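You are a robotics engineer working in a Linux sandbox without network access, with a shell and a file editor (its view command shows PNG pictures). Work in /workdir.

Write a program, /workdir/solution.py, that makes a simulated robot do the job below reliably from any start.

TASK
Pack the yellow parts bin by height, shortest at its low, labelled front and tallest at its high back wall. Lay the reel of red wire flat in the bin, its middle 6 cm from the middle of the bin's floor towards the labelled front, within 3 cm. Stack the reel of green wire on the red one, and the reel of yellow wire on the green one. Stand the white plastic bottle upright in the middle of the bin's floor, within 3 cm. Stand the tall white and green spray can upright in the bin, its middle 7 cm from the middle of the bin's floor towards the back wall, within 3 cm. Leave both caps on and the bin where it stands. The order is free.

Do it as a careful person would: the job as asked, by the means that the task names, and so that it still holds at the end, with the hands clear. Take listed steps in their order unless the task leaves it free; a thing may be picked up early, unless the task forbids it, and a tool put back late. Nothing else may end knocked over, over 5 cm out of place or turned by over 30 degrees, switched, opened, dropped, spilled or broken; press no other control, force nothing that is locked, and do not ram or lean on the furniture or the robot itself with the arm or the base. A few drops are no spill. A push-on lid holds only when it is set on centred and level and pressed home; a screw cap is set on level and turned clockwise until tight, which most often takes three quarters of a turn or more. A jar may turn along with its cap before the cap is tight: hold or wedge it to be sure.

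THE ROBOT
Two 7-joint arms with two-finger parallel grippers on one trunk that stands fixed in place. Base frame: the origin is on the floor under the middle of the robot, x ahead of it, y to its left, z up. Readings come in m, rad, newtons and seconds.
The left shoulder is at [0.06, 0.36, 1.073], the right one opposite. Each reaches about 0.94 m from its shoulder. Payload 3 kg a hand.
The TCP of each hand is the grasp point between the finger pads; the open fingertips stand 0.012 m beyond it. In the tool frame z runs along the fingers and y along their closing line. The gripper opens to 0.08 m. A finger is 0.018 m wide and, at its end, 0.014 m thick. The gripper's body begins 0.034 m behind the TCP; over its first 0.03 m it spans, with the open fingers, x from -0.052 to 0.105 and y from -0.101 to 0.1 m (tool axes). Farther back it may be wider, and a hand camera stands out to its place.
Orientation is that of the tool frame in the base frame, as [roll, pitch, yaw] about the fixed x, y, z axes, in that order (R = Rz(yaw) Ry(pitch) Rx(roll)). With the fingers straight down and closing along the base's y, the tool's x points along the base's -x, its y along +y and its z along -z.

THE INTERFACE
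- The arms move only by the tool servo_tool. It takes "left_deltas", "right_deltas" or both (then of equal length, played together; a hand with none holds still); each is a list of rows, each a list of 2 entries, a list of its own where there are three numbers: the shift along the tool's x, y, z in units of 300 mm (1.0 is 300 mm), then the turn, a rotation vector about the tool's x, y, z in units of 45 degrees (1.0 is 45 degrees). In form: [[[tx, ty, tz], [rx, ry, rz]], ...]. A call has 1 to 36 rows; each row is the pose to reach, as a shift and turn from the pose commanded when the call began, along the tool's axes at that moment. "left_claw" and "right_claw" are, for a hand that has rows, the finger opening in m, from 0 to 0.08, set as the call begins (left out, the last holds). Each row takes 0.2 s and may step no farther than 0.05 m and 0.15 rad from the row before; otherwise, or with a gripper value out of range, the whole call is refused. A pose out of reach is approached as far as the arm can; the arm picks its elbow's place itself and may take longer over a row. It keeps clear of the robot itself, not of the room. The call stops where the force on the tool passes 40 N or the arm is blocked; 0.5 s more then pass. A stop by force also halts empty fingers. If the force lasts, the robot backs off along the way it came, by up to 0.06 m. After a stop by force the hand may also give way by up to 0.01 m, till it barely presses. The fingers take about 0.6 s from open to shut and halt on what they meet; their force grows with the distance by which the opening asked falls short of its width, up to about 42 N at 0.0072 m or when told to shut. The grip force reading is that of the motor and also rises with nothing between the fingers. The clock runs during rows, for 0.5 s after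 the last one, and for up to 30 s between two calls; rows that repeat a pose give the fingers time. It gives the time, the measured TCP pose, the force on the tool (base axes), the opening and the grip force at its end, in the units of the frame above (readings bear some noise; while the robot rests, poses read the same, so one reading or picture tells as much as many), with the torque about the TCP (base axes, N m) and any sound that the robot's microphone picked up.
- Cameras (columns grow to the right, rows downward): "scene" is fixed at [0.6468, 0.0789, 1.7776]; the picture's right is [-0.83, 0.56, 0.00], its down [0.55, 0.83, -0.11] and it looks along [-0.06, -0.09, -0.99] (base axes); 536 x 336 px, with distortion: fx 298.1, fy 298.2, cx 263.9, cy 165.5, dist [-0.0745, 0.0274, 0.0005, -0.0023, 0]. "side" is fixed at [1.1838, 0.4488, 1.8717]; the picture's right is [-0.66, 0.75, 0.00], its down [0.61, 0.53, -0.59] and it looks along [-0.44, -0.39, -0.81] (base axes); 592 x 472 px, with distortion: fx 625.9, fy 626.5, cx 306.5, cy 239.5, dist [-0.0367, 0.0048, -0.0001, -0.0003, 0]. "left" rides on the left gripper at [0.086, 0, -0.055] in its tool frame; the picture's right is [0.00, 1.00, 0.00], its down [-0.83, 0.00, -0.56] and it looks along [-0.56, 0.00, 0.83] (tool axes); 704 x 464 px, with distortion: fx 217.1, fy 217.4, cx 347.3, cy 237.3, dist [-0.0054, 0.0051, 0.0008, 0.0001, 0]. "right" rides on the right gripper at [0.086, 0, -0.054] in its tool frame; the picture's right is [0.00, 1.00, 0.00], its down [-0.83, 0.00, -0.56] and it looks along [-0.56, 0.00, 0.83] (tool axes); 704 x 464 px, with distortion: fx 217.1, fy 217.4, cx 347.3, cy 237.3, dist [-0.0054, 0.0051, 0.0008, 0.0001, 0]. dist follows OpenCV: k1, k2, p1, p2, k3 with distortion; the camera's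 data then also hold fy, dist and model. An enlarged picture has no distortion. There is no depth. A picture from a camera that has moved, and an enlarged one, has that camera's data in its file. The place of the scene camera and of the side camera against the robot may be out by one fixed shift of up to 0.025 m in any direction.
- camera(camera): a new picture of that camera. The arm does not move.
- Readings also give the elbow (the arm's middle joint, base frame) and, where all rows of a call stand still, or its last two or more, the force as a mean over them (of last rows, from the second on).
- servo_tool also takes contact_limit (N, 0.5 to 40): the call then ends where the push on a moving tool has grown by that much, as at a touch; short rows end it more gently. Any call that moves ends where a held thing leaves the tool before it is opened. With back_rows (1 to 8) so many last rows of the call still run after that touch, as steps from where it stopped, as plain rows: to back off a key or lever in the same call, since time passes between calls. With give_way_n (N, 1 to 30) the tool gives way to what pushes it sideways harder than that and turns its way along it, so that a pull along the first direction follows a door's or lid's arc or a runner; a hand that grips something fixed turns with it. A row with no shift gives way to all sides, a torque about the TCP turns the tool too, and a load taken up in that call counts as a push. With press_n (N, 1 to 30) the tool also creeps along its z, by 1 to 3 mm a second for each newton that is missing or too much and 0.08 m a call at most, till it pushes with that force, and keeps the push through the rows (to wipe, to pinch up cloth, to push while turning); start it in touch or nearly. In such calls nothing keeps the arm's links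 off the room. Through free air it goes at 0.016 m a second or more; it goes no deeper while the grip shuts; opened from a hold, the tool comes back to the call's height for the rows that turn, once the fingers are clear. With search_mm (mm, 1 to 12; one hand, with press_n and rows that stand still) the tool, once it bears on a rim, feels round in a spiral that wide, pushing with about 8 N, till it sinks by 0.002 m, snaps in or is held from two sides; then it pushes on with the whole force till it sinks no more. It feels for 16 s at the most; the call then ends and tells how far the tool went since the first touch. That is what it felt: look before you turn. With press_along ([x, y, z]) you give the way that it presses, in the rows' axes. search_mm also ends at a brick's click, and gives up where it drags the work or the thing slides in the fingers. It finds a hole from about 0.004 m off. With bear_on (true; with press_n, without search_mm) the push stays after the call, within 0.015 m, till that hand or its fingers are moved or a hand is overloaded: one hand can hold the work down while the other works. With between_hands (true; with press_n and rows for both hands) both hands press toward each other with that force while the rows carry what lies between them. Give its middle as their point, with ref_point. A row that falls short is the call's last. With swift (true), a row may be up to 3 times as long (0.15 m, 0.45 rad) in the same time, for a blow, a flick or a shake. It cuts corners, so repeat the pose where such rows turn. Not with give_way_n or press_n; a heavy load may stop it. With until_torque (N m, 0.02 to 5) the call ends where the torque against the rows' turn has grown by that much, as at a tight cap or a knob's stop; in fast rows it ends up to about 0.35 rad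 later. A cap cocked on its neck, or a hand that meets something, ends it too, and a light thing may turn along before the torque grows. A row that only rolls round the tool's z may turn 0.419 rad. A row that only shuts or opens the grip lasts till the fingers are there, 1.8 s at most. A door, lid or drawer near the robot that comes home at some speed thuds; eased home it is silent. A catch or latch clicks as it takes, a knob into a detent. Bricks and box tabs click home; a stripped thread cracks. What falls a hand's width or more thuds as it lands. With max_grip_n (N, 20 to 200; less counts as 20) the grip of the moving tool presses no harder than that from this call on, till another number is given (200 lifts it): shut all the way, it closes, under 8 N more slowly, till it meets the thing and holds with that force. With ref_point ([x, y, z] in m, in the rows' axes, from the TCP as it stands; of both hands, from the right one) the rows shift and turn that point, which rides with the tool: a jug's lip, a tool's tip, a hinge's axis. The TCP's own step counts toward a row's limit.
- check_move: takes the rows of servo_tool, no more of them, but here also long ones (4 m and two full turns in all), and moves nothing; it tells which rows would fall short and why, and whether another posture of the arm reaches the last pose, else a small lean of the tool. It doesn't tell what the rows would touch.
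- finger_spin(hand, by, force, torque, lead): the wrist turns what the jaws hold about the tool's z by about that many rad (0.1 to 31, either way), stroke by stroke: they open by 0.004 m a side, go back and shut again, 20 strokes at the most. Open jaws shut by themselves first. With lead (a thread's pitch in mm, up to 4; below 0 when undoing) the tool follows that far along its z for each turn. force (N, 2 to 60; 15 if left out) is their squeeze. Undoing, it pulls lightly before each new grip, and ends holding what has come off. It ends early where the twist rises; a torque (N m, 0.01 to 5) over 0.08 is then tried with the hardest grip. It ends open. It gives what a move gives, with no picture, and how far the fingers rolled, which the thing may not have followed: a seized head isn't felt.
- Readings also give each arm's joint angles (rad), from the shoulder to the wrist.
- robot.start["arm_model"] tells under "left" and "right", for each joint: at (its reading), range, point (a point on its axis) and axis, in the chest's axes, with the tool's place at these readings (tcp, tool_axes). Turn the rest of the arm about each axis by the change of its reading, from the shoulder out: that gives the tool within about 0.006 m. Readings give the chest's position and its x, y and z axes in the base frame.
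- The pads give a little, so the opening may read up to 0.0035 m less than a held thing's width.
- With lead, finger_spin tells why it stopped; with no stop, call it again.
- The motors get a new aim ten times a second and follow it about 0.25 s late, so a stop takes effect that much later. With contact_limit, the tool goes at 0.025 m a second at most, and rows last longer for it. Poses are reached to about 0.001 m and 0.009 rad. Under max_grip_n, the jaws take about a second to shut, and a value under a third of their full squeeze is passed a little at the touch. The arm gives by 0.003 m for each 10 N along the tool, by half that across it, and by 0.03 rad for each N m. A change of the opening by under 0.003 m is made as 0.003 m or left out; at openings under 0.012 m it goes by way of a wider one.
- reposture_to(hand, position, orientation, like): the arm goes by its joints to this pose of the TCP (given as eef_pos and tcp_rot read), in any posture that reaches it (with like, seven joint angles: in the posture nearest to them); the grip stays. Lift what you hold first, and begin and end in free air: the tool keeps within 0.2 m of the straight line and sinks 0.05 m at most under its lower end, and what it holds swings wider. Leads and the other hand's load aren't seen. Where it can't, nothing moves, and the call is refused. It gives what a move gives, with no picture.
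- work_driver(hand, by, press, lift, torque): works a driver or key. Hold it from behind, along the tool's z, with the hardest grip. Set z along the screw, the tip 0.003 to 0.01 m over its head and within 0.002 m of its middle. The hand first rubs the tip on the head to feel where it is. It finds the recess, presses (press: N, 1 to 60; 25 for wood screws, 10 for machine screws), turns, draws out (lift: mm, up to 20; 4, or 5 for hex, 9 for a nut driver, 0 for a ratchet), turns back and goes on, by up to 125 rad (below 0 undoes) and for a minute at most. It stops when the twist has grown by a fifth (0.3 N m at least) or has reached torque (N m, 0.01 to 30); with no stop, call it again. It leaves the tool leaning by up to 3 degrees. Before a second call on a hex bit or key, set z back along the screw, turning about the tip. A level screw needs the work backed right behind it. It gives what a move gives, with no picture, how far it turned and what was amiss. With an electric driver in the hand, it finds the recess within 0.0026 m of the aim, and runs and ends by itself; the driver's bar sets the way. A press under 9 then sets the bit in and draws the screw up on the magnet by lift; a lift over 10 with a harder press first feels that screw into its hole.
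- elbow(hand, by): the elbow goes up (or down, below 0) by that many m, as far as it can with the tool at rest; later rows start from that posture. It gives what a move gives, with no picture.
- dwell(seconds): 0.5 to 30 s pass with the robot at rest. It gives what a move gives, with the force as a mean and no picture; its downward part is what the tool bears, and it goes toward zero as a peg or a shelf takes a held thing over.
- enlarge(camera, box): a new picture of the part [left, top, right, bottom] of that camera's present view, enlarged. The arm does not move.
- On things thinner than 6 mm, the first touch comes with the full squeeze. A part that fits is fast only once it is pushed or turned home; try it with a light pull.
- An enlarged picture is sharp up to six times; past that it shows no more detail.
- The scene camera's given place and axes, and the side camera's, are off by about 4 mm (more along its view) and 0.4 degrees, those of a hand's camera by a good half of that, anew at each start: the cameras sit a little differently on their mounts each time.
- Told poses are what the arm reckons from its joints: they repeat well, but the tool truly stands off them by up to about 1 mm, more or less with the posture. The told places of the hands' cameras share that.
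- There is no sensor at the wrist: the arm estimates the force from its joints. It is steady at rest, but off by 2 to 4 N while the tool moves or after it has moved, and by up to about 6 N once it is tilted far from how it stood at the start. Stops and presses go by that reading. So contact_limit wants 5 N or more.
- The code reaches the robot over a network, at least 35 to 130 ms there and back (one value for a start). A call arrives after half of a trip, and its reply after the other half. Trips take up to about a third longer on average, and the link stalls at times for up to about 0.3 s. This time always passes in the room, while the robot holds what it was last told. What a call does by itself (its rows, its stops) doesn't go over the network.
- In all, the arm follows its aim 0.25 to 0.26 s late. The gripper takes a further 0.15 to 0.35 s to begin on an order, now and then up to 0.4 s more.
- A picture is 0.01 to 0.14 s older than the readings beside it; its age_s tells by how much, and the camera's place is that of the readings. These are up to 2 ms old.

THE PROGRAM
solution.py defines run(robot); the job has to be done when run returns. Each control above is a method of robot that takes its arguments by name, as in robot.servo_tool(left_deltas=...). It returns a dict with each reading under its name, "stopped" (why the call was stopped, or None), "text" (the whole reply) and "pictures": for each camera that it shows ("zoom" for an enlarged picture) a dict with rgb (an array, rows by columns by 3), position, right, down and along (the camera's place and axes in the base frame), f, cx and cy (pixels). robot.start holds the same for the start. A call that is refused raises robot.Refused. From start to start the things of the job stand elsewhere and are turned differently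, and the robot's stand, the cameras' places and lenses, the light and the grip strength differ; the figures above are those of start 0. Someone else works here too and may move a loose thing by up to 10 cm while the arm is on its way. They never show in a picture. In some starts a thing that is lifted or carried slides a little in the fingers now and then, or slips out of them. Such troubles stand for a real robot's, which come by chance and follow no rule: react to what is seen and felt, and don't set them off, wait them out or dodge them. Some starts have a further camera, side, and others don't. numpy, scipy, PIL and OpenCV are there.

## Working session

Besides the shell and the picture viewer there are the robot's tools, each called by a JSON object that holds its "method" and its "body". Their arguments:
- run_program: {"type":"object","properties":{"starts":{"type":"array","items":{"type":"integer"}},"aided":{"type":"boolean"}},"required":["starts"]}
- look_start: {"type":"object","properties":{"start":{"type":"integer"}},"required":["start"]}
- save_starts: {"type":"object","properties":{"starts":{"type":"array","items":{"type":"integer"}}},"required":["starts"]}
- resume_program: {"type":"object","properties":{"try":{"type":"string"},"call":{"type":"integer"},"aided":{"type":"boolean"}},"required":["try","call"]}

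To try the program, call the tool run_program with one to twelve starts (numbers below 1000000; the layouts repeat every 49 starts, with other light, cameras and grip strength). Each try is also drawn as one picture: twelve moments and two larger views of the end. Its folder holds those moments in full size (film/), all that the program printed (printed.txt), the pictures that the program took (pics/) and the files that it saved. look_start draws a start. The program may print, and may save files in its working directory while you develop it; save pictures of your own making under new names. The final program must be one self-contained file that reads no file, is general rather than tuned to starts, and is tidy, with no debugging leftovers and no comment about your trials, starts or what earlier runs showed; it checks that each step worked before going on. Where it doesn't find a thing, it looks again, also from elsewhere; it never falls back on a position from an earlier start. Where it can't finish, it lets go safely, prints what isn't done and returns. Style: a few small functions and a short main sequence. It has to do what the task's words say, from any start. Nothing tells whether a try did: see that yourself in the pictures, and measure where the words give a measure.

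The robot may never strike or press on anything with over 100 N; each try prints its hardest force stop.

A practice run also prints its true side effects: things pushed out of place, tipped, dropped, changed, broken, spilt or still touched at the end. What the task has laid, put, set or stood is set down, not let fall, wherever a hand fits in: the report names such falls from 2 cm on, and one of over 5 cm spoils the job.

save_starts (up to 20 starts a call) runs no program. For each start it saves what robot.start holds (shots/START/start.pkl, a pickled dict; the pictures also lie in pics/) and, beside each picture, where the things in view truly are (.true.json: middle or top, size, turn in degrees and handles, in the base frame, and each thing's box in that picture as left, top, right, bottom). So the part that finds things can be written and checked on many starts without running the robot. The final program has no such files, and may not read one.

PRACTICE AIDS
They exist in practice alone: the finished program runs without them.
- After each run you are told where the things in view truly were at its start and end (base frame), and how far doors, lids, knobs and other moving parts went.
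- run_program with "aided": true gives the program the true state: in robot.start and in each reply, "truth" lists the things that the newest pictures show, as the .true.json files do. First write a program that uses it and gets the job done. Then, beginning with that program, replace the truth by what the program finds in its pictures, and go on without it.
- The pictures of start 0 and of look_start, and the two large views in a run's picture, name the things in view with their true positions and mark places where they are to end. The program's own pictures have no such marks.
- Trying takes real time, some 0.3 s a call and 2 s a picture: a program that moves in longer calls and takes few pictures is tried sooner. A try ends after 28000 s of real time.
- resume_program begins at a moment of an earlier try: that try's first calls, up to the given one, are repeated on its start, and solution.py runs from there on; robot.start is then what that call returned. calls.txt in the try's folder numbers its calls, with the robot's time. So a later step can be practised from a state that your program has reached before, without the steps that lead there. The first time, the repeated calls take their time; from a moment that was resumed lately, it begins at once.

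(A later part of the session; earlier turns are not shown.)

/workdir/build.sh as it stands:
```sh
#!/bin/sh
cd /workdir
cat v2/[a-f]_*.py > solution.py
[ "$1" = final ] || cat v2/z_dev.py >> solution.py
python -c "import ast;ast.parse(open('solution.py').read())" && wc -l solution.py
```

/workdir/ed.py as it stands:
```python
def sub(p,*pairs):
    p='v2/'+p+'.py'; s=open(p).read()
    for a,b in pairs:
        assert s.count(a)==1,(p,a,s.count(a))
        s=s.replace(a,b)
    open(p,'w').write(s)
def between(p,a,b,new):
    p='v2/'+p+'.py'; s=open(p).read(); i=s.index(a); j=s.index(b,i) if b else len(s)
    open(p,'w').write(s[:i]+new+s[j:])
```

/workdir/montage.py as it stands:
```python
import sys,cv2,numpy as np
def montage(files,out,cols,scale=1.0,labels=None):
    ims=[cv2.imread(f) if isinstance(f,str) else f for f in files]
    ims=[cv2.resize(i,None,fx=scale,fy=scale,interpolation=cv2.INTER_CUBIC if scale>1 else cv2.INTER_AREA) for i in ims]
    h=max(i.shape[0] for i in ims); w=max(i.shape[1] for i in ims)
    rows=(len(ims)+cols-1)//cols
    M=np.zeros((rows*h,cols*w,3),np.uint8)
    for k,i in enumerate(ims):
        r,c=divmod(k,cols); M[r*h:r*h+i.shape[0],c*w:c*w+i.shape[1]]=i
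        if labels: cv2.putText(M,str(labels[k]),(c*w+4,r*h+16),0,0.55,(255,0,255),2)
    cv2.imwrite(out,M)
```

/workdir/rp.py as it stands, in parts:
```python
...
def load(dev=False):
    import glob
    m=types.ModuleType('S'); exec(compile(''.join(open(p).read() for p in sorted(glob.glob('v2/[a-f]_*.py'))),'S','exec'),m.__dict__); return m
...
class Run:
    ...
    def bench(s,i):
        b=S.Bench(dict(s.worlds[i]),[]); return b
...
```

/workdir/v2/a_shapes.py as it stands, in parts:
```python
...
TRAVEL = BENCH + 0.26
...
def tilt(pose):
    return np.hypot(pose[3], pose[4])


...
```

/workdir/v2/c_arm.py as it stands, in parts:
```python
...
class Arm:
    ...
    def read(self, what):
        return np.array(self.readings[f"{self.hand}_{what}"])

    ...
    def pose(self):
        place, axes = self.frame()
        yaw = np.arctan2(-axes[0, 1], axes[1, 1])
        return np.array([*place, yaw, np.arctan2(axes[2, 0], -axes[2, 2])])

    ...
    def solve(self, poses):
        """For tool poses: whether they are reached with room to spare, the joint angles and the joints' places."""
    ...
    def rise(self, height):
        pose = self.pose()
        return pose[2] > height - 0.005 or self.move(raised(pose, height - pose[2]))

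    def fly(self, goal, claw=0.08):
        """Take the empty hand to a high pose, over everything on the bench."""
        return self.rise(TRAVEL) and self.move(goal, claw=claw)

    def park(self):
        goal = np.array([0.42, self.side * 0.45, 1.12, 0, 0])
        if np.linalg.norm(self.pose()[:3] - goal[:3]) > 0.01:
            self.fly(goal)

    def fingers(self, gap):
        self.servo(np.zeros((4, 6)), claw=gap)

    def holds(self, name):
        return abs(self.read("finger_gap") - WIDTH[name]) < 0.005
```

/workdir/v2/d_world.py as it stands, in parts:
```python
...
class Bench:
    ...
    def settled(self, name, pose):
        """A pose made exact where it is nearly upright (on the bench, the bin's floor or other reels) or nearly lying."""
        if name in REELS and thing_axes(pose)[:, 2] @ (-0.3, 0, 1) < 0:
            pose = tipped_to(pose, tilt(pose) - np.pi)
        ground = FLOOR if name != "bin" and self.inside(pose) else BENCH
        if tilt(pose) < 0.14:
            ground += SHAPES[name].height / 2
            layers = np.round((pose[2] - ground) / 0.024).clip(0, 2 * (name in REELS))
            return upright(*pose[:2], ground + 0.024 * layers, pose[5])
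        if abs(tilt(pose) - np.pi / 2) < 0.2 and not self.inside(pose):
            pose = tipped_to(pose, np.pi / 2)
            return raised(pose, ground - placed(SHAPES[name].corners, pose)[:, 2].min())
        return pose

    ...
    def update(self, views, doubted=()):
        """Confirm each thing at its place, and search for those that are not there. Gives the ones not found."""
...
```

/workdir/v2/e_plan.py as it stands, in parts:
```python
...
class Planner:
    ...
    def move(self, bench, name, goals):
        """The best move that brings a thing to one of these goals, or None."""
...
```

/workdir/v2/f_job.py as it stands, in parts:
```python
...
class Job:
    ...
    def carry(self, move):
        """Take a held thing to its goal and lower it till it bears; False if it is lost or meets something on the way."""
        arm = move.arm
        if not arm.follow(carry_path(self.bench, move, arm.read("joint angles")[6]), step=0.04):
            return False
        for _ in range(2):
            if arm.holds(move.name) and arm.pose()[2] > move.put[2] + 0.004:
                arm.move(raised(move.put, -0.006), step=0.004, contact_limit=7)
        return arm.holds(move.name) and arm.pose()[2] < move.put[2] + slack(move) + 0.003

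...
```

```bash
cd /workdir && for s in 66 70; do echo == $s; grep -vE '^    [0-9].*gap [0-9.]+  $' runs/014_start$s/trace.txt | grep -v 'LOOK True' | sed -E 's/red [-0-9,]+ \| gre [-0-9,]+ \| yel [-0-9,]+ \|//' | cut -c1-150 | tail -n +8 | head -48; done; for s in 67 86 69 71 72 73 74 75; do echo == $s; grep -E 'DONE.*False|left the tool' runs/014_start$s/trace.txt | cut -c1-120; done
```

```text
== 66
  LOOK False yel -64,-6
DONE yellow reel False yel -64,-6 true [0.665, 0.291, 0.772, 0.0, 156.0]
SURVEY 9s missing [] doubted ((),): red 0,0 | gre -1,-1 | yel 0,-0,-3 tilt 10/0.0 | bot 2,-2 a2 | can 2,-3 | bin 1,-0 a0
PLAN 11s -> ('yellow reel', 'left', 0.007, [0.669, 0.291, 0.775, 2.9, 0.0], [0.626, -0.045, 0.831, 2.27, -0.0])
    62 t185 l rows9 [0.626, -0.045, 0.831] gap 0.0526 stopped in row 9 (left hand): the force on the tool changed by as much as was asked; the command
DONE yellow reel True yel -4,3 true [0.628, -0.047, 0.824, 0.0, 120.0]
PLAN 1s -> ('bottle', 'right', 0.0495, [0.675, -0.237, 0.868, 6.109, 0.0], [0.649, 0.009, 0.872, 6.459, 0.0])
    76 t218 r rows8 [0.65, 0.009, 0.873] gap 0.0298 stopped in row 8 (right hand): the force on the tool changed by as much as was asked; the commande
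DONE bottle True bot 5,-0 a7 true [0.646, 0.009, 0.823, 0.0, 52.0]
PLAN 1s -> ('can', 'right', 0.0755, [0.67, -0.517, 0.927, 0.873, 0.0], [0.69, 0.058, 0.931, 1.747, 0.0])
    86 t234 r rows18 [0.674, -0.416, 0.96] gap 0.0000 stopped in row 4 (right hand): the held thing left the tool; the commanded pose is now the measu
DONE can False can 3,-0 true [0.668, -0.511, 0.852, 0.0, 98.0]
SURVEY 19s missing [] doubted (('can',),):  bot 5,-0 a7 | can 3,-4 | bin 1,-0 a0
PLAN 1s -> ('can', 'right', 0.0755, [0.671, -0.515, 0.927, 1.571, 0.175], [0.69, 0.058, 0.931, 2.27, 0.17])
DONE can False can 2,1 true [0.667, -0.51, 0.852, 0.0, 99.0]
SURVEY 19s missing [] doubted (('can',),):  bot 5,-0 a7 | can 2,-3 | bin 1,-0 a0
PLAN 1s -> ('can', 'right', 0.0755, [0.669, -0.513, 0.927, 4.712, 0.367], [0.69, 0.058, 0.931, 5.412, 0.37])
    134 t364 r rows8 [0.669, -0.511, 0.924] gap 0.0514 stopped in row 8 (right hand): the force on the tool changed by as much as was asked; the comma
DONE can False can -2,-2 true [0.669, -0.509, 0.852, 0.0, 99.0]
SURVEY 19s missing [] doubted (('can',),):  bot 5,-0 a7 | can 2,-4 | bin 1,-0 a0
PLAN 1s -> ('can', 'right', 0.0755, [0.671, -0.513, 0.927, 1.396, -0.349], [0.69, 0.058, 0.931, 2.27, -0.35])
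    159 t435 r rows8 [0.67, -0.506, 0.924] gap 0.0498 stopped in row 8 (right hand): the force on the tool changed by as much as was asked; the comman
DONE can False can 2,3 true [0.667, -0.508, 0.852, 0.0, 98.0]
SURVEY 19s missing [] doubted (('can',),):  bot 5,-0 a7 | can 3,-4 | bin 1,-0 a0
PLAN 1s -> ('can', 'right', 0.0755, [0.67, -0.512, 0.927, 5.236, -0.349], [0.69, 0.058, 0.931, 5.936, -0.35])
DONE can False can 1,-3 true [0.668, -0.508, 0.852, 0.0, 100.0]
SURVEY 19s missing [] doubted (('can',),):  bot 5,-0 a7 | can 2,-4 | bin 1,-0 a0
PLAN 1s -> ('can', 'right', 0.0755, [0.67, -0.512, 0.927, 1.745, 0.367], [0.69, 0.058, 0.931, 2.445, 0.37])
    212 t581 r rows8 [0.668, -0.507, 0.927] gap 0.0523 stopped in row 8 (right hand): the force on the tool changed by as much as was asked; the comma
    217 t600 r rows3 [0.668, -0.506, 0.928] gap 0.0523 stopped in row 3 (right hand): the force on the tool changed by as much as was asked; the comma
DONE can False can 1,-1 true [0.667, -0.506, 0.852, 0.0, 101.0]
SURVEY 18s missing [] doubted (('can',),):  bot 5,-0 a7 | can 2,-4 | bin 1,-0 a0
PLAN 1s -> ('can', 'right', 0.0755, [0.669, -0.51, 0.927, 0.0, 0.0], [0.69, 0.058, 0.931, 0.874, 0.0])
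    238 t654 r rows8 [0.669, -0.506, 0.925] gap 0.0518 stopped in row 8 (right hand): the force on the tool changed by as much as was asked; the comma
    243 t672 r rows3 [0.668, -0.505, 0.926] gap 0.0518 stopped in row 3 (right hand): the force on the tool changed by as much as was asked; the comma
DONE can False can 3,-0 true [0.666, -0.506, 0.852, 0.0, 101.0]
SURVEY 19s missing [] doubted (('can',),):  bot 5,-0 a7 | can 2,-3 | bin 1,-0 a0
PLAN 1s -> ('can', 'right', 0.0755, [0.668, -0.509, 0.927, 5.76, 0.0], [0.69, 0.058, 0.931, 6.634, 0.0])
    264 t724 r rows7 [0.669, -0.507, 0.924] gap 0.0508 stopped in row 7 (right hand): the force on the tool changed by as much as was asked; the comma
DONE can False can 2,-1 true [0.665, -0.506, 0.852, 0.0, 100.0]
SURVEY 23s missing [] doubted (('can',),):  bot 5,-0 a7 | can 2,-3 | bin 1,-0 a0
PLAN 1s -> ('can', 'right', 0.0755, [0.667, -0.509, 0.927, 2.443, 0.576], [0.69, 0.058, 0.931, 2.968, 0.58])
    290 t803 r rows8 [0.664, -0.505, 0.926] gap 0.0521 stopped in row 8 (right hand): the force on the tool changed by as much as was asked; the comma
    291 t804 r rows17 [0.67, -0.394, 0.96] gap 0.0000 stopped in row 4 (right hand): the held thing left the tool; the commanded pose is now the measu
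DONE can False can -3,-88,50 tilt 0/90.0 true [0.667, -0.417, 0.801, 90.0, 71.0]
SURVEY 24s missing [] doubted (('can',),):  bot 5,-0 a7 | can 5,13,-15 tilt 90/90.0 | bin 1,-0 a0
PLAN 5s -> ('can', 'right', 0.03, [0.681, -0.376, 0.786, 1.255, 0.175], [0.66, -0.31, 0.882, 1.049, -1.4])
    313 t880 r rows22 [0.66, -0.309, 0.887] gap 0.0518 stopped in row 21 (right hand): the force on the tool changed by as much as was asked; the comm
== 70
    42 t124 l rows9 [0.662, 0.035, 0.831] gap 0.0526 stopped in row 9 (left hand): the force on the tool changed by as much as was asked; the commande
DONE yellow reel True yel 2,-1 true [0.663, 0.037, 0.824, 0.0, 111.0]
PLAN 1s -> ('bottle', 'right', 0.0495, [0.762, -0.219, 0.868, 4.712, 0.0], [0.72, 0.05, 0.872, 6.452, 0.0])
    55 t156 r rows8 [0.72, 0.05, 0.874] gap 0.0300 stopped in row 8 (right hand): the force on the tool changed by as much as was asked; the commanded
DONE bottle True bot 2,0 a1 true [0.719, 0.052, 0.823, 0.0, 6.0]
PLAN 1s -> ('can', 'right', 0.0755, [0.766, -0.335, 0.927, 0.175, -0.349], [0.783, 0.049, 0.931, 6.976, -0.35])
    65 t171 r rows13 [0.774, -0.215, 0.96] gap 0.0000 stopped in row 4 (right hand): the held thing left the tool; the commanded pose is now the measu
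DONE can False can -1,-123,50 tilt 0/90.0 true [0.771, -0.209, 0.801, 90.0, 269.0]
SURVEY 22s missing [] doubted (('can',),):  bot 2,0 a1 | can 1,-25,-21 tilt 72/90.0 | bin 1,-0 a-0
PLAN 5s -> ('can', 'right', 0.03, [0.768, -0.206, 0.79, 4.84, 0.0], [0.72, -0.15, 0.882, 9.419, 1.26])
  LOOK False can 8,-0
DONE can False can 8,-0 true [0.712, -0.15, 0.852, 0.0, 259.0]
SURVEY 1s missing [] doubted ((),):  bot 2,0 a1 | can -0,-1 | bin 1,-0 a-0
PLAN 1s -> ('can', 'right', 0.0755, [0.712, -0.151, 0.927, 0.175, -0.349], [0.783, 0.049, 0.931, 6.627, -0.35])
  LOOK False can 2,1
DONE can False can 2,1 true [0.712, -0.15, 0.852, 0.0, 259.0]
SURVEY 1s missing [] doubted ((),):  bot 2,0 a1 | can 2,1 | bin 1,-0 a-0
PLAN 1s -> ('can', 'right', 0.0755, [0.714, -0.149, 0.927, 3.491, 0.367], [0.783, 0.049, 0.931, 9.943, 0.37])
  LOOK False can 2,1
DONE can False can 2,1 true [0.712, -0.15, 0.852, 0.0, 259.0]
SURVEY 1s missing [] doubted ((),):  bot 2,0 a1 | can 2,1 | bin 1,-0 a-0
PLAN 1s -> ('can', 'right', 0.0755, [0.714, -0.149, 0.927, 2.967, 0.367], [0.783, 0.049, 0.931, 9.419, 0.37])
  LOOK False can 2,1
DONE can False can 2,1 true [0.712, -0.15, 0.852, 0.0, 259.0]
SURVEY 1s missing [] doubted ((),):  bot 2,0 a1 | can 2,1 | bin 1,-0 a-0
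PLAN 1s -> ('can', 'right', 0.0755, [0.714, -0.149, 0.927, 0.524, -0.576], [0.783, 0.049, 0.931, 7.151, -0.58])
  LOOK False can 2,1
DONE can False can 2,1 true [0.712, -0.15, 0.852, 0.0, 259.0]
SURVEY 1s missing [] doubted ((),):  bot 2,0 a1 | can 2,1 | bin 1,-0 a-0
PLAN 1s -> ('can', 'right', 0.0755, [0.714, -0.149, 0.927, 0.0, -0.576], [0.783, 0.049, 0.931, 6.278, -0.58])
  LOOK False can 2,1
DONE can False can 2,1 true [0.712, -0.15, 0.852, 0.0, 259.0]
SURVEY 1s missing [] doubted ((),):  bot 2,0 a1 | can 2,1 | bin 1,-0 a-0
PLAN 1s -> ('can', 'right', 0.0755, [0.714, -0.149, 0.927, 2.618, 0.838], [0.783, 0.049, 0.931, 9.07, 0.84])
  LOOK False can 2,1
DONE can False can 2,1 true [0.712, -0.15, 0.852, 0.0, 259.0]
SURVEY 1s missing [] doubted ((),):  bot 2,0 a1 | can 2,1 | bin 1,-0 a-0
PLAN 1s -> ('can', 'right', 0.0755, [0.714, -0.149, 0.927, 0.349, -0.349], [0.783, 0.049, 0.931, 6.801, -0.35])
DONE can False can 2,1 true [0.711, -0.149, 0.852, 0.0, 258.0]
SURVEY 1s missing [] doubted ((),):  bot 2,0 a1 | can 2,1 | bin 1,-0 a-0
PLAN 1s -> ('can', 'right', 0.0755, [0.713, -0.148, 0.927, 3.316, 0.367], [0.783, 0.049, 0.931, 9.768, 0.37])
  LOOK False can 2,1
DONE can False can 2,1 true [0.711, -0.149, 0.852, 0.0, 258.0]
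SURVEY 20s missing [] doubted ((),):  bot 2,0 a1 | can 289,198,-29 tilt 52/0.0 | bin 1,-0 a-0
== 67
== 86
== 69
DONE green reel False gre -36,80 true [0.683, -0.245, 0.772, 0.0, 130.0]
== 71
DONE yellow reel False yel 3,67 true [0.7, 0.267, 0.772, 0.0, 187.0]
    69 t181 r rows15 [0.782, -0.08, 0.992] gap 0.0000 stopped in row 4 (right hand): the held thing left the tool; the c
DONE bottle False bot -7,3 a3 true [0.79, -0.091, 0.819, 0.0, 270.0]
== 72
DONE bottle False bot 4,2 a-11 true [0.69, -0.078, 0.819, 0.0, 2.0]
    68 t171 r rows9 [0.704, -0.056, 1.023] gap 0.0000 stopped in row 5 (right hand): the held thing left the tool; the c
DONE bottle False bot -83,64,36 a62 tilt 0/90.0 true [0.774, -0.14, 0.782, 90.0, -61.0]
== 73
== 74
== 75
    16 t53 r rows14 [0.648, -0.165, 0.866] gap 0.0000 stopped in row 6 (right hand): the held thing left the tool; the c
DONE red reel False red -4,-92 true [0.644, -0.227, 0.772, 0.0, 82.0]
    60 t161 l rows11 [0.676, 0.197, 0.881] gap 0.0000 stopped in row 5 (left hand): the held thing left the tool; the co
DONE yellow reel False yel 8,43 true [0.676, 0.233, 0.772, 0.0, -21.0]
```

```bash
cd /workdir && python - <<'E'
import pickle,numpy as np
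def show(run,idx):
  log=pickle.load(open(f'runs/{run}/log.pkl','rb'))
  for i in idx:
    n,k,r=log[i]
    if n=='camera': continue
    print(i,len(k.get('right_deltas',())),k.get('contact_limit',''),np.round(r['right_eef_pos'],3),np.round(r['right_force'],0),r['right_finger_gap'],r.get('sound') or '',(r['stopped'] or '')[30:60],[(x['centre'],x['tilt'],x['yaw']) for x in r['truth'] if 'can' in x['name']])
show('014_start66',[85,86,*range(104,112),*range(133,139),289,290,291,292,313,314]); print()
show('014_start70',[64,65,66,67])
log=pickle.load(open(f'runs/014_start70/log.pkl','rb')); last=None
for i,(n,k,r) in enumerate(log):
    t=[(x['centre'],x['tilt']) for x in r.get('truth') or () if x['name']=='can cap']
    if i>60 and t and t!=last: print(i,t); last=t
E
```

```text
85 4  [ 0.671 -0.511  0.928] [ 1. -1.  1.] 0.0518   [([0.668, -0.514, 0.837], 0, 3.0), ([0.668, -0.514, 0.92], 0, 3.0)]
86 18  [ 0.674 -0.416  0.96 ] [-0. -1. -1.] 0.0   the held thing left the tool; [([0.668, -0.511, 0.837], 0, 8.0), ([0.668, -0.511, 0.92], 0, 8.0)]
105 5 9 [ 0.668 -0.51   0.928] [ 0. -3.  1.] 0.0679   [([0.668, -0.511, 0.837], 0, 8.0), ([0.668, -0.511, 0.92], 0, 8.0)]
106 4  [ 0.668 -0.51   0.928] [-0. -2.  1.] 0.0517   [([0.668, -0.511, 0.837], 0, 8.0), ([0.668, -0.511, 0.92], 0, 8.0)]
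107 8 26 [ 0.67  -0.51   0.924] [-3. -3. 23.] 0.0517   [([0.669, -0.511, 0.838], 0, 8.0), ([0.67, -0.511, 0.92], 0, 9.0)]
108 18  [ 0.685 -0.032  1.082] [-1. -0.  1.] 0.0516   [([0.685, -0.032, 0.995], 1, 42.0), ([0.685, -0.033, 1.078], 1, 43.0)]
109 1  [ 0.684 -0.034  1.085] [ 0.  1. -1.] 0.0516   [([0.685, -0.034, 0.998], 1, 42.0), ([0.685, -0.035, 1.081], 1, 43.0)]
110 11  [ 0.669 -0.51   1.091] [ 2.  0. -3.] 0.0516   [([0.669, -0.511, 1.005], 0, 8.0), ([0.669, -0.511, 1.087], 0, 9.0)]
111 20 9 [ 0.669 -0.51   1.013] [-2. -2.  0.] 0.0516   [([0.668, -0.511, 0.926], 0, 9.0), ([0.668, -0.511, 1.008], 0, 9.0)]
133 4  [ 0.668 -0.511  0.927] [ 2. -1.  1.] 0.0516   [([0.668, -0.51, 0.838], 0, 9.0), ([0.668, -0.51, 0.92], 0, 9.0)]
134 8 26 [ 0.669 -0.511  0.924] [ 1. -1. -2.] 0.0514   the force on the tool changed [([0.669, -0.51, 0.838], 0, 10.0), ([0.669, -0.51, 0.92], 0, 10.0)]
135 18  [ 0.687 -0.007  1.091] [ 1. -1. -3.] 0.0514   [([0.685, -0.006, 1.004], 0, 45.0), ([0.686, -0.006, 1.086], 0, 45.0)]
136 12  [ 0.669 -0.512  1.093] [ 1.  2. -4.] 0.0514   [([0.669, -0.511, 1.006], 0, 10.0), ([0.669, -0.511, 1.089], 0, 10.0)]
137 22 9 [ 0.669 -0.51   1.008] [ 2. -1. -2.] 0.0514   [([0.668, -0.51, 0.921], 1, 10.0), ([0.669, -0.509, 1.003], 1, 10.0)]
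138 22 9 [ 0.669 -0.51   0.924] [ 0. -1.  3.] 0.0514   [([0.669, -0.509, 0.838], 0, 9.0), ([0.669, -0.509, 0.92], 0, 10.0)]
289 4  [ 0.664 -0.504  0.927] [2. 1. 3.] 0.0521   [([0.665, -0.506, 0.838], 0, 10.0), ([0.665, -0.505, 0.92], 0, 10.0)]
290 8 26 [ 0.664 -0.505  0.926] [ 1. -2.  0.] 0.0521   the force on the tool changed [([0.665, -0.506, 0.838], 0, 10.0), ([0.665, -0.506, 0.92], 0, 10.0)]
291 17  [ 0.67  -0.394  0.96 ] [ 0. -0.  0.] 0.0   the held thing left the tool; [([0.696, -0.419, 0.799], 80, -17.0), ([0.722, -0.342, 0.814], 80, -17.0)]
292 4  [ 0.67  -0.393  0.96 ] [0. 0. 2.] 0.061   [([0.667, -0.417, 0.786], 90, -19.0), ([0.693, -0.339, 0.786], 90, -19.0)]
313 22 7 [ 0.66  -0.309  0.887] [ 3. -2.  1.] 0.0518  : the force on the tool change [([0.664, -0.303, 0.841], 9, -79.0), ([0.657, -0.314, 0.922], 9, -79.0)]
314 3 7 [ 0.66  -0.309  0.887] [ 1. -0.  2.] 0.0518   the force on the tool changed [([0.664, -0.303, 0.841], 9, -79.0), ([0.657, -0.315, 0.922], 9, -79.0)]

64 4  [ 0.77  -0.332  0.928] [-0. -0.  3.] 0.0515   [([0.766, -0.333, 0.838], 1, -108.0), ([0.766, -0.332, 0.92], 1, -108.0)]
65 13  [ 0.774 -0.215  0.96 ] [-2.  0.  0.] 0.0   the held thing left the tool; [([0.771, -0.209, 0.786], 90, 179.0), ([0.785, -0.105, 0.792], 78, -61.0)]
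66 4  [ 0.774 -0.215  0.96 ] [-1. -0. -1.] 0.0608   [([0.771, -0.209, 0.786], 90, 179.0), ([0.788, -0.104, 0.786], 88, -17.0)]
67 2  [ 0.774 -0.216  1.02 ] [-1. -1. -1.] 0.0608   [([0.771, -0.209, 0.786], 90, 179.0), ([0.788, -0.104, 0.786], 88, -17.0)]
61 [([0.766, -0.334, 0.92], 0)]
64 [([0.766, -0.332, 0.92], 1)]
65 [([0.785, -0.105, 0.792], 78)]
66 [([0.788, -0.104, 0.786], 88)]
86 [([0.756, -0.116, 0.786], 88)]
88 [([0.757, -0.115, 0.786], 88)]
```

```bash
cd /workdir && python - <<'E'
from rp import *
from scipy.spatial.transform import Rotation as Ro
R=Run('014_start66')
for i in (108,135,160,161,213,214,239,240,265,266):
    n,k,r=R.log[i]
    if n=='camera': continue
    p=R.states[i-1]; A=Ro.from_euler('xyz',p['right_tcp_rot']).as_matrix(); d=np.array(k['right_deltas'])[-1]
    want=p['right_eef_pos']+A@d[0]*.3; Rw=A@Ro.from_rotvec(d[1]*np.pi/4).as_matrix()
    print(i,len(k['right_deltas']),want.round(3),((r['right_eef_pos']-want)*1000).round(0),Ro.from_matrix(Ro.from_euler('xyz',r['right_tcp_rot']).as_matrix()@Rw.T).as_rotvec().round(3),np.round(r['right_joint angles'],2),round(r['t']-p['t'],1),np.round(p['right_force']))
E
grep -E '^    (13[3-6]) ' runs/014_start66/trace.txt | cut -c1-250; python - <<'E'
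import pickle
log=pickle.load(open('/workdir/runs/014_start66/log.pkl','rb')); print(log[134][2]['stopped'])
E
```

```text
108 18 [0.69  0.058 1.091] [ -5. -90.  -9.] [ 0.008 -0.001 -0.111] [ 2.86 -1.09 -1.61  1.28 -1.25  1.73 -1.17] 4.0 [-3. -3. 23.]
135 18 [0.69  0.058 1.09 ] [ -3. -65.   1.] [ 0.001  0.    -0.084] [ 2.86 -1.17 -1.61  1.1  -0.83  1.62  1.83] 4.2 [ 1. -1. -2.]
160 17 [0.69  0.058 1.089] [ -1. -66.   0.] [ 0.002  0.008 -0.106] [ 2.86 -1.17 -1.62  1.11 -0.84  1.62 -1.29] 4.7 [ 2. -1.  1.]
161 12 [ 0.669 -0.505  1.091] [-1. -2. -0.] [-0.002 -0.002  0.004] [ 1.73 -1.17 -1.45  1.65 -0.84  1.5  -1.12] 3.0 [-0.  0. -3.]
213 17 [0.69  0.058 1.09 ] [ -2. -93.   0.] [ 0.004 -0.004 -0.111] [ 2.86 -1.09 -1.58  1.36 -1.45  1.77 -1.29] 3.8 [-1. -1.  5.]
214 11 [ 0.668 -0.507  1.091] [-2.  1.  1.] [-0.003  0.003 -0.006] [ 1.84 -1.11 -1.38  1.77 -1.43  1.78 -1.25] 3.6 [ 1. -2. -3.]
239 17 [0.69  0.058 1.089] [ -3. -84.  -1.] [-0.     0.003 -0.128] [ 2.86 -1.11 -1.6   1.21 -1.13  1.7   0.21] 3.7 [ 1. -1.  3.]
240 11 [ 0.669 -0.505  1.091] [-1. -1.  0.] [ 0.     0.003 -0.003] [ 1.82 -1.11 -1.43  1.64 -1.09  1.67  0.38] 2.9 [ 1.  1. -1.]
265 17 [0.69  0.058 1.09 ] [ -2. -86.   1.] [-0.     0.007 -0.139] [ 2.86 -1.12 -1.59  1.2  -1.13  1.72  0.73] 3.6 [-0. -2.  1.]
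266 11 [ 0.668 -0.506  1.091] [ 2.  2. -1.] [-0.003 -0.003  0.003] [ 1.83 -1.14 -1.41  1.64 -1.13  1.69  0.92] 3.6 [ 2. -1. -1.]
    133 t362 r rows4 [0.668, -0.511, 0.927] gap 0.0516  
    134 t364 r rows8 [0.669, -0.511, 0.924] gap 0.0514 stopped in row 8 (right hand): the force on the tool changed by as much as was asked; the commanded  
    135 t368 r rows18 [0.687, -0.007, 1.091] gap 0.0514  
    136 t371 r rows12 [0.669, -0.512, 1.093] gap 0.0514  
stopped in row 8 (right hand): the force on the tool changed by as much as was asked; the commanded pose now lies on the row's line, as far along as the tool got
```

```bash
cd /workdir && python - <<'E'
import pickle,glob,numpy as np
for d in sorted(glob.glob('runs/01[014]*')):
    log=pickle.load(open(d+'/log.pkl','rb')); o=''
    for h in('right','left'):
        q=np.array([r[h+'_joint angles'] for n,k,r in log if n!='camera'])
        o+=f' {h[0]} q1 {q[:,0].min():.1f}..{q[:,0].max():.1f} q3 {q[:,2].min():.1f}..{q[:,2].max():.1f}'
    print(d[5:],o)
log=pickle.load(open('runs/014_start66/log.pkl','rb'))
for i,(n,k,r) in enumerate(log[:108]):
    if 'right_deltas' in k and len(k['right_deltas'])>4: print(i,np.round(r['right_eef_pos'],2),np.round(r['right_joint angles'],2),np.round(r['right_elbow'],2))
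E
```

```text
010_start49  r q1 -0.3..0.5 q3 -0.2..0.5 l q1 -0.0..0.4 q3 -0.3..0.1
010_start51  r q1 -1.5..0.5 q3 -0.3..1.5 l q1 0.1..1.2 q3 -1.1..0.1
010_start52  r q1 -0.3..2.5 q3 -2.3..0.3 l q1 -0.0..1.4 q3 -1.4..0.1
010_start53  r q1 -0.2..0.5 q3 -0.1..0.7 l q1 0.0..0.5 q3 -0.3..0.1
010_start54  r q1 -0.1..0.7 q3 -0.4..0.3 l q1 -0.1..0.3 q3 -0.2..0.3
010_start57  r q1 -0.0..0.8 q3 -0.7..0.5 l q1 -1.0..0.8 q3 -0.0..1.0
010_start58  r q1 -0.4..0.3 q3 -0.0..0.7 l q1 -0.0..0.5 q3 -0.3..0.2
010_start86  r q1 -0.3..2.6 q3 -2.3..0.3 l q1 -0.1..0.8 q3 -0.4..0.3
011_start52  r q1 -0.2..0.3 q3 -0.1..0.3 l q1 -0.0..0.3 q3 -0.2..0.1
011_start59  r q1 -0.0..1.4 q3 -1.3..0.2 l q1 -0.1..0.4 q3 -0.2..0.2
011_start60  r q1 -0.3..0.7 q3 -0.3..0.5 l q1 -0.1..1.2 q3 -1.1..0.2
011_start61  r q1 -0.0..0.5 q3 -0.3..0.2 l q1 -0.1..0.6 q3 -0.2..0.2
011_start62  r q1 -0.2..0.5 q3 -0.2..0.4 l q1 -0.3..0.7 q3 -0.4..0.4
011_start63  r q1 -1.5..0.4 q3 -0.1..1.5 l q1 -0.0..0.7 q3 -0.5..0.1
011_start64  r q1 -0.1..0.8 q3 -0.5..0.2 l q1 -0.1..0.4 q3 -0.3..0.2
011_start65  r q1 -0.1..0.5 q3 -0.2..0.3 l q1 -0.0..0.4 q3 -0.3..0.1
011_start66  r q1 0.0..2.0 q3 -2.4..0.3 l q1 -0.0..0.7 q3 -0.6..0.2
011_start67  r q1 -0.2..0.5 q3 -0.3..0.3 l q1 0.1..0.4 q3 -0.3..0.1
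011_start68  r q1 -0.3..0.6 q3 -0.5..0.5 l q1 -0.0..0.6 q3 -0.4..0.1
011_start86  r q1 0.0..0.3 q3 -0.2..0.1 l q1 -0.1..0.3 q3 -0.2..0.2
014_start66  r q1 0.0..2.9 q3 -2.1..0.3 l q1 -0.1..2.9 q3 -2.0..0.2
014_start67  r q1 -0.2..0.6 q3 -0.4..0.3 l q1 0.0..0.4 q3 -0.3..0.1
014_start69  r q1 -0.1..0.8 q3 -0.6..0.3 l q1 -0.1..0.4 q3 -0.3..0.2
014_start70  r q1 -0.5..2.1 q3 -2.5..0.6 l q1 -0.0..2.9 q3 -1.8..0.1
014_start71  r q1 -0.3..0.6 q3 -0.5..0.6 l q1 -0.2..0.6 q3 -0.2..0.3
014_start72  r q1 -0.5..0.9 q3 -0.7..0.7 l q1 -0.1..0.4 q3 -0.3..0.1
014_start73  r q1 -0.3..0.6 q3 -0.2..0.5 l q1 0.1..0.5 q3 -0.3..0.1
014_start74  r q1 0.0..0.9 q3 -0.5..0.2 l q1 -0.1..0.3 q3 -0.2..0.2
014_start75  r q1 -0.2..0.6 q3 -0.3..0.4 l q1 -0.2..0.4 q3 -0.2..0.3
014_start86  r q1 -0.0..0.7 q3 -0.5..0.4 l q1 -0.1..0.8 q3 -0.3..0.4
1 [ 0.63 -0.4   1.15] [ 0.02  0.03 -0.1   1.83  0.    1.29 -0.08] [ 0.15 -0.37  1.39]
6 [ 0.63 -0.14  1.15] [ 0.26  0.16  0.12  1.66 -0.02  1.32  0.39] [ 0.18 -0.32  1.37]
11 [ 0.59 -0.33  1.02] [ 0.09  0.11  0.06  2.05 -0.35  1.18 -0.9 ] [ 0.18 -0.34  1.38]
13 [ 0.6  -0.33  0.84] [ 0.1   0.44  0.03  2.11 -0.47  0.83 -0.73] [ 0.27 -0.34  1.32]
15 [ 0.6  -0.33  0.78] [ 0.12  0.55  0.01  2.09 -0.5   0.75 -0.68] [ 0.29 -0.33  1.3 ]
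17 [ 0.62 -0.05  0.89] [ 0.34  0.52  0.26  1.86 -0.69  0.84 -1.22] [ 0.27 -0.27  1.31]
18 [ 0.62 -0.05  0.81] [ 0.37  0.67  0.22  1.82 -0.77  0.76 -1.13] [ 0.3  -0.25  1.27]
21 [ 0.62 -0.05  1.02] [ 0.3   0.34  0.33  1.8  -0.55  1.06 -1.38] [ 0.22 -0.28  1.35]
23 [ 0.57 -0.21  1.02] [ 0.09 -0.11  0.2   2.47  0.09  0.41 -3.28] [ 0.1  -0.34  1.4 ]
25 [ 0.57 -0.21  0.83] [ 0.19  0.38  0.08  2.48 -0.08 -0.08 -3.16] [ 0.25 -0.32  1.34]
27 [ 0.57 -0.21  0.78] [ 0.26  0.53  0.01  2.44 -0.09 -0.2  -3.13] [ 0.28 -0.3   1.3 ]
29 [ 0.63 -0.04  0.89] [ 1.07  0.56 -0.54  1.92 -0.14  0.63 -1.72] [ 0.21 -0.18  1.3 ]
30 [ 0.63 -0.04  0.81] [ 1.01  0.72 -0.47  1.9  -0.11  0.51 -1.7 ] [ 0.23 -0.16  1.26]
33 [ 0.63 -0.04  1.02] [ 1.09  0.34 -0.55  1.86 -0.22  0.89 -1.74] [ 0.18 -0.23  1.35]
35 [ 0.42 -0.45  1.12] [ 0.52 -0.74 -0.63  2.49 -0.42  1.31  0.14] [-0.06 -0.48  1.35]
41 [ 0.63 -0.4   1.15] [ 0.76  0.05 -0.85  1.82  0.04  1.29 -0.1 ] [ 0.15 -0.36  1.39]
47 [ 0.63 -0.14  1.15] [ 0.91  0.19 -0.59  1.65  0.11  1.34  0.3 ] [ 0.17 -0.29  1.37]
51 [ 0.42 -0.45  1.12] [ 0.61 -0.79 -0.7   2.48 -0.48  1.34  0.2 ] [-0.06 -0.51  1.34]
68 [ 0.67 -0.24  1.02] [ 0.88  0.38 -0.76  1.82  0.29  1.07  0.19] [ 0.21 -0.26  1.34]
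70 [ 0.68 -0.24  0.92] [ 0.82  0.53 -0.68  1.89  0.43  0.87  0.1 ] [ 0.24 -0.24  1.31]
72 [ 0.68 -0.24  0.87] [ 0.78  0.6  -0.62  1.9   0.49  0.78  0.06] [ 0.26 -0.23  1.3 ]
74 [0.65 0.01 0.98] [ 1.    0.61 -0.55  1.55  0.34  1.08  0.2 ] [ 0.22 -0.18  1.29]
75 [0.65 0.01 0.9 ] [ 0.98  0.71 -0.51  1.59  0.41  0.94  0.15] [ 0.24 -0.17  1.27]
76 [0.65 0.01 0.87] [ 0.96  0.75 -0.49  1.58  0.42  0.92  0.14] [ 0.25 -0.16  1.25]
80 [ 0.67 -0.52  1.02] [ 0.4   0.37 -0.74  1.81  0.29  1.06 -1.31] [ 0.24 -0.34  1.35]
82 [ 0.67 -0.51  0.98] [ 0.39  0.43 -0.7   1.85  0.32  0.98 -1.32] [ 0.26 -0.34  1.33]
84 [ 0.67 -0.51  0.93] [ 0.35  0.5  -0.65  1.88  0.38  0.89 -1.36] [ 0.27 -0.34  1.32]
86 [ 0.67 -0.42  0.96] [ 0.51  0.39 -0.64  1.93  0.3   0.91 -1.31] [ 0.24 -0.31  1.34]
89 [ 0.63 -0.4   1.15] [ 0.66  0.04 -0.75  1.82  0.03  1.29 -0.09] [ 0.15 -0.36  1.39]
93 [ 0.63 -0.14  1.15] [ 0.91  0.19 -0.6   1.66  0.1   1.32  0.3 ] [ 0.17 -0.29  1.37]
97 [ 0.42 -0.45  1.12] [ 0.57 -0.77 -0.67  2.49 -0.46  1.33  0.18] [-0.06 -0.5   1.35]
101 [ 0.67 -0.51  1.02] [ 1.97 -0.56 -2.    1.81 -0.74  1.17 -1.35] [ 0.2  -0.51  1.32]
103 [ 0.67 -0.51  0.98] [ 1.99 -0.6  -2.04  1.87 -0.81  1.11 -1.29] [ 0.21 -0.52  1.31]
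105 [ 0.67 -0.51  0.93] [ 2.05 -0.66 -2.13  1.88 -0.87  1.04 -1.24] [ 0.23 -0.53  1.3 ]
107 [ 0.67 -0.51  0.92] [ 2.06 -0.68 -2.13  1.88 -0.89  1.03 -1.23] [ 0.23 -0.53  1.29]
```

```bash
cd /workdir && python - <<'E'
from ed import *
between('c_arm','    def fly(','    def fingers(','''    def fly(self, goal, claw=0.08):
        """Take the empty hand to a high pose, over everything on the bench."""
        if abs(self.read("joint angles")[2]) > 0.7:
            self.park()
        return self.rise(TRAVEL) and self.move(goal, claw=claw)

    def park(self):
        """Go out of the way, and there undo the twist that the upper arm gathers as it works."""
        goal = np.array([0.42, self.side * 0.45, 1.12, 0, 0])
        parked = np.linalg.norm(self.pose()[:3] - goal[:3]) < 0.01 or self.rise(TRAVEL) and self.move(goal)
        if parked and abs(self.read("joint angles")[2]) > 0.35:
            self.readings.update(self.robot.reposture_to(hand=self.hand, position=goal[:3].tolist(), orientation=[np.pi, 0, np.pi],
                                                         like=self.solve(goal[None])[1][0].tolist()))

''')
sub('d_world',('if tilt(pose) < 0.14:','if tilt(pose) < 0.3:'),('np.pi / 2) < 0.2 and','np.pi / 2) < 0.35 and'))
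sub('f_job',('step=0.04)','step=0.02)'))
E
python - <<'E'
from rp import *
R=Run('014_start66')
for a in R.job.arms: print(a.solve(np.array([[0.42,a.side*.45,1.12,0,0]]))[:2])
E
./build.sh
cat > ev.sh <<'E'
#!/bin/bash
# mishaps of a batch
for d in "$@"; do echo "== ${d#runs/} $(tail -1 $d/printed.txt | cut -c1-60)"
grep -E 'DONE.*False|left the tool|Error|missing \[.[a-z]|SURVEY.*tilt|force on the tool passed|blocked' $d/trace.txt | sed -E 's/stopped in row/row/; s/\((right|left) hand\)//; s/; the command.*//; s/ doubted [^:]*:/:/' | awk '{ if ($1=="SURVEY") { n=split($0,a,"|"); s=a[1]; for(i=2;i<=n;i++) if (a[i] ~ /tilt|\?/) s=s "|" a[i]; print s } else print }' | cut -c1-130 | head -${N:-12}; done
E
chmod +x ev.sh
```

```text
(array([ True]), array([[-0.35301316, -0.58822546,  0.09290057,  2.50829214,  0.05488425,
         1.2200674 , -0.2948754 ]]))
(array([ True]), array([[-0.34622395, -0.58848487,  0.08661951,  2.50864662,  0.05116415,
         1.22010891, -0.29156007]]))
965 solution.py
```

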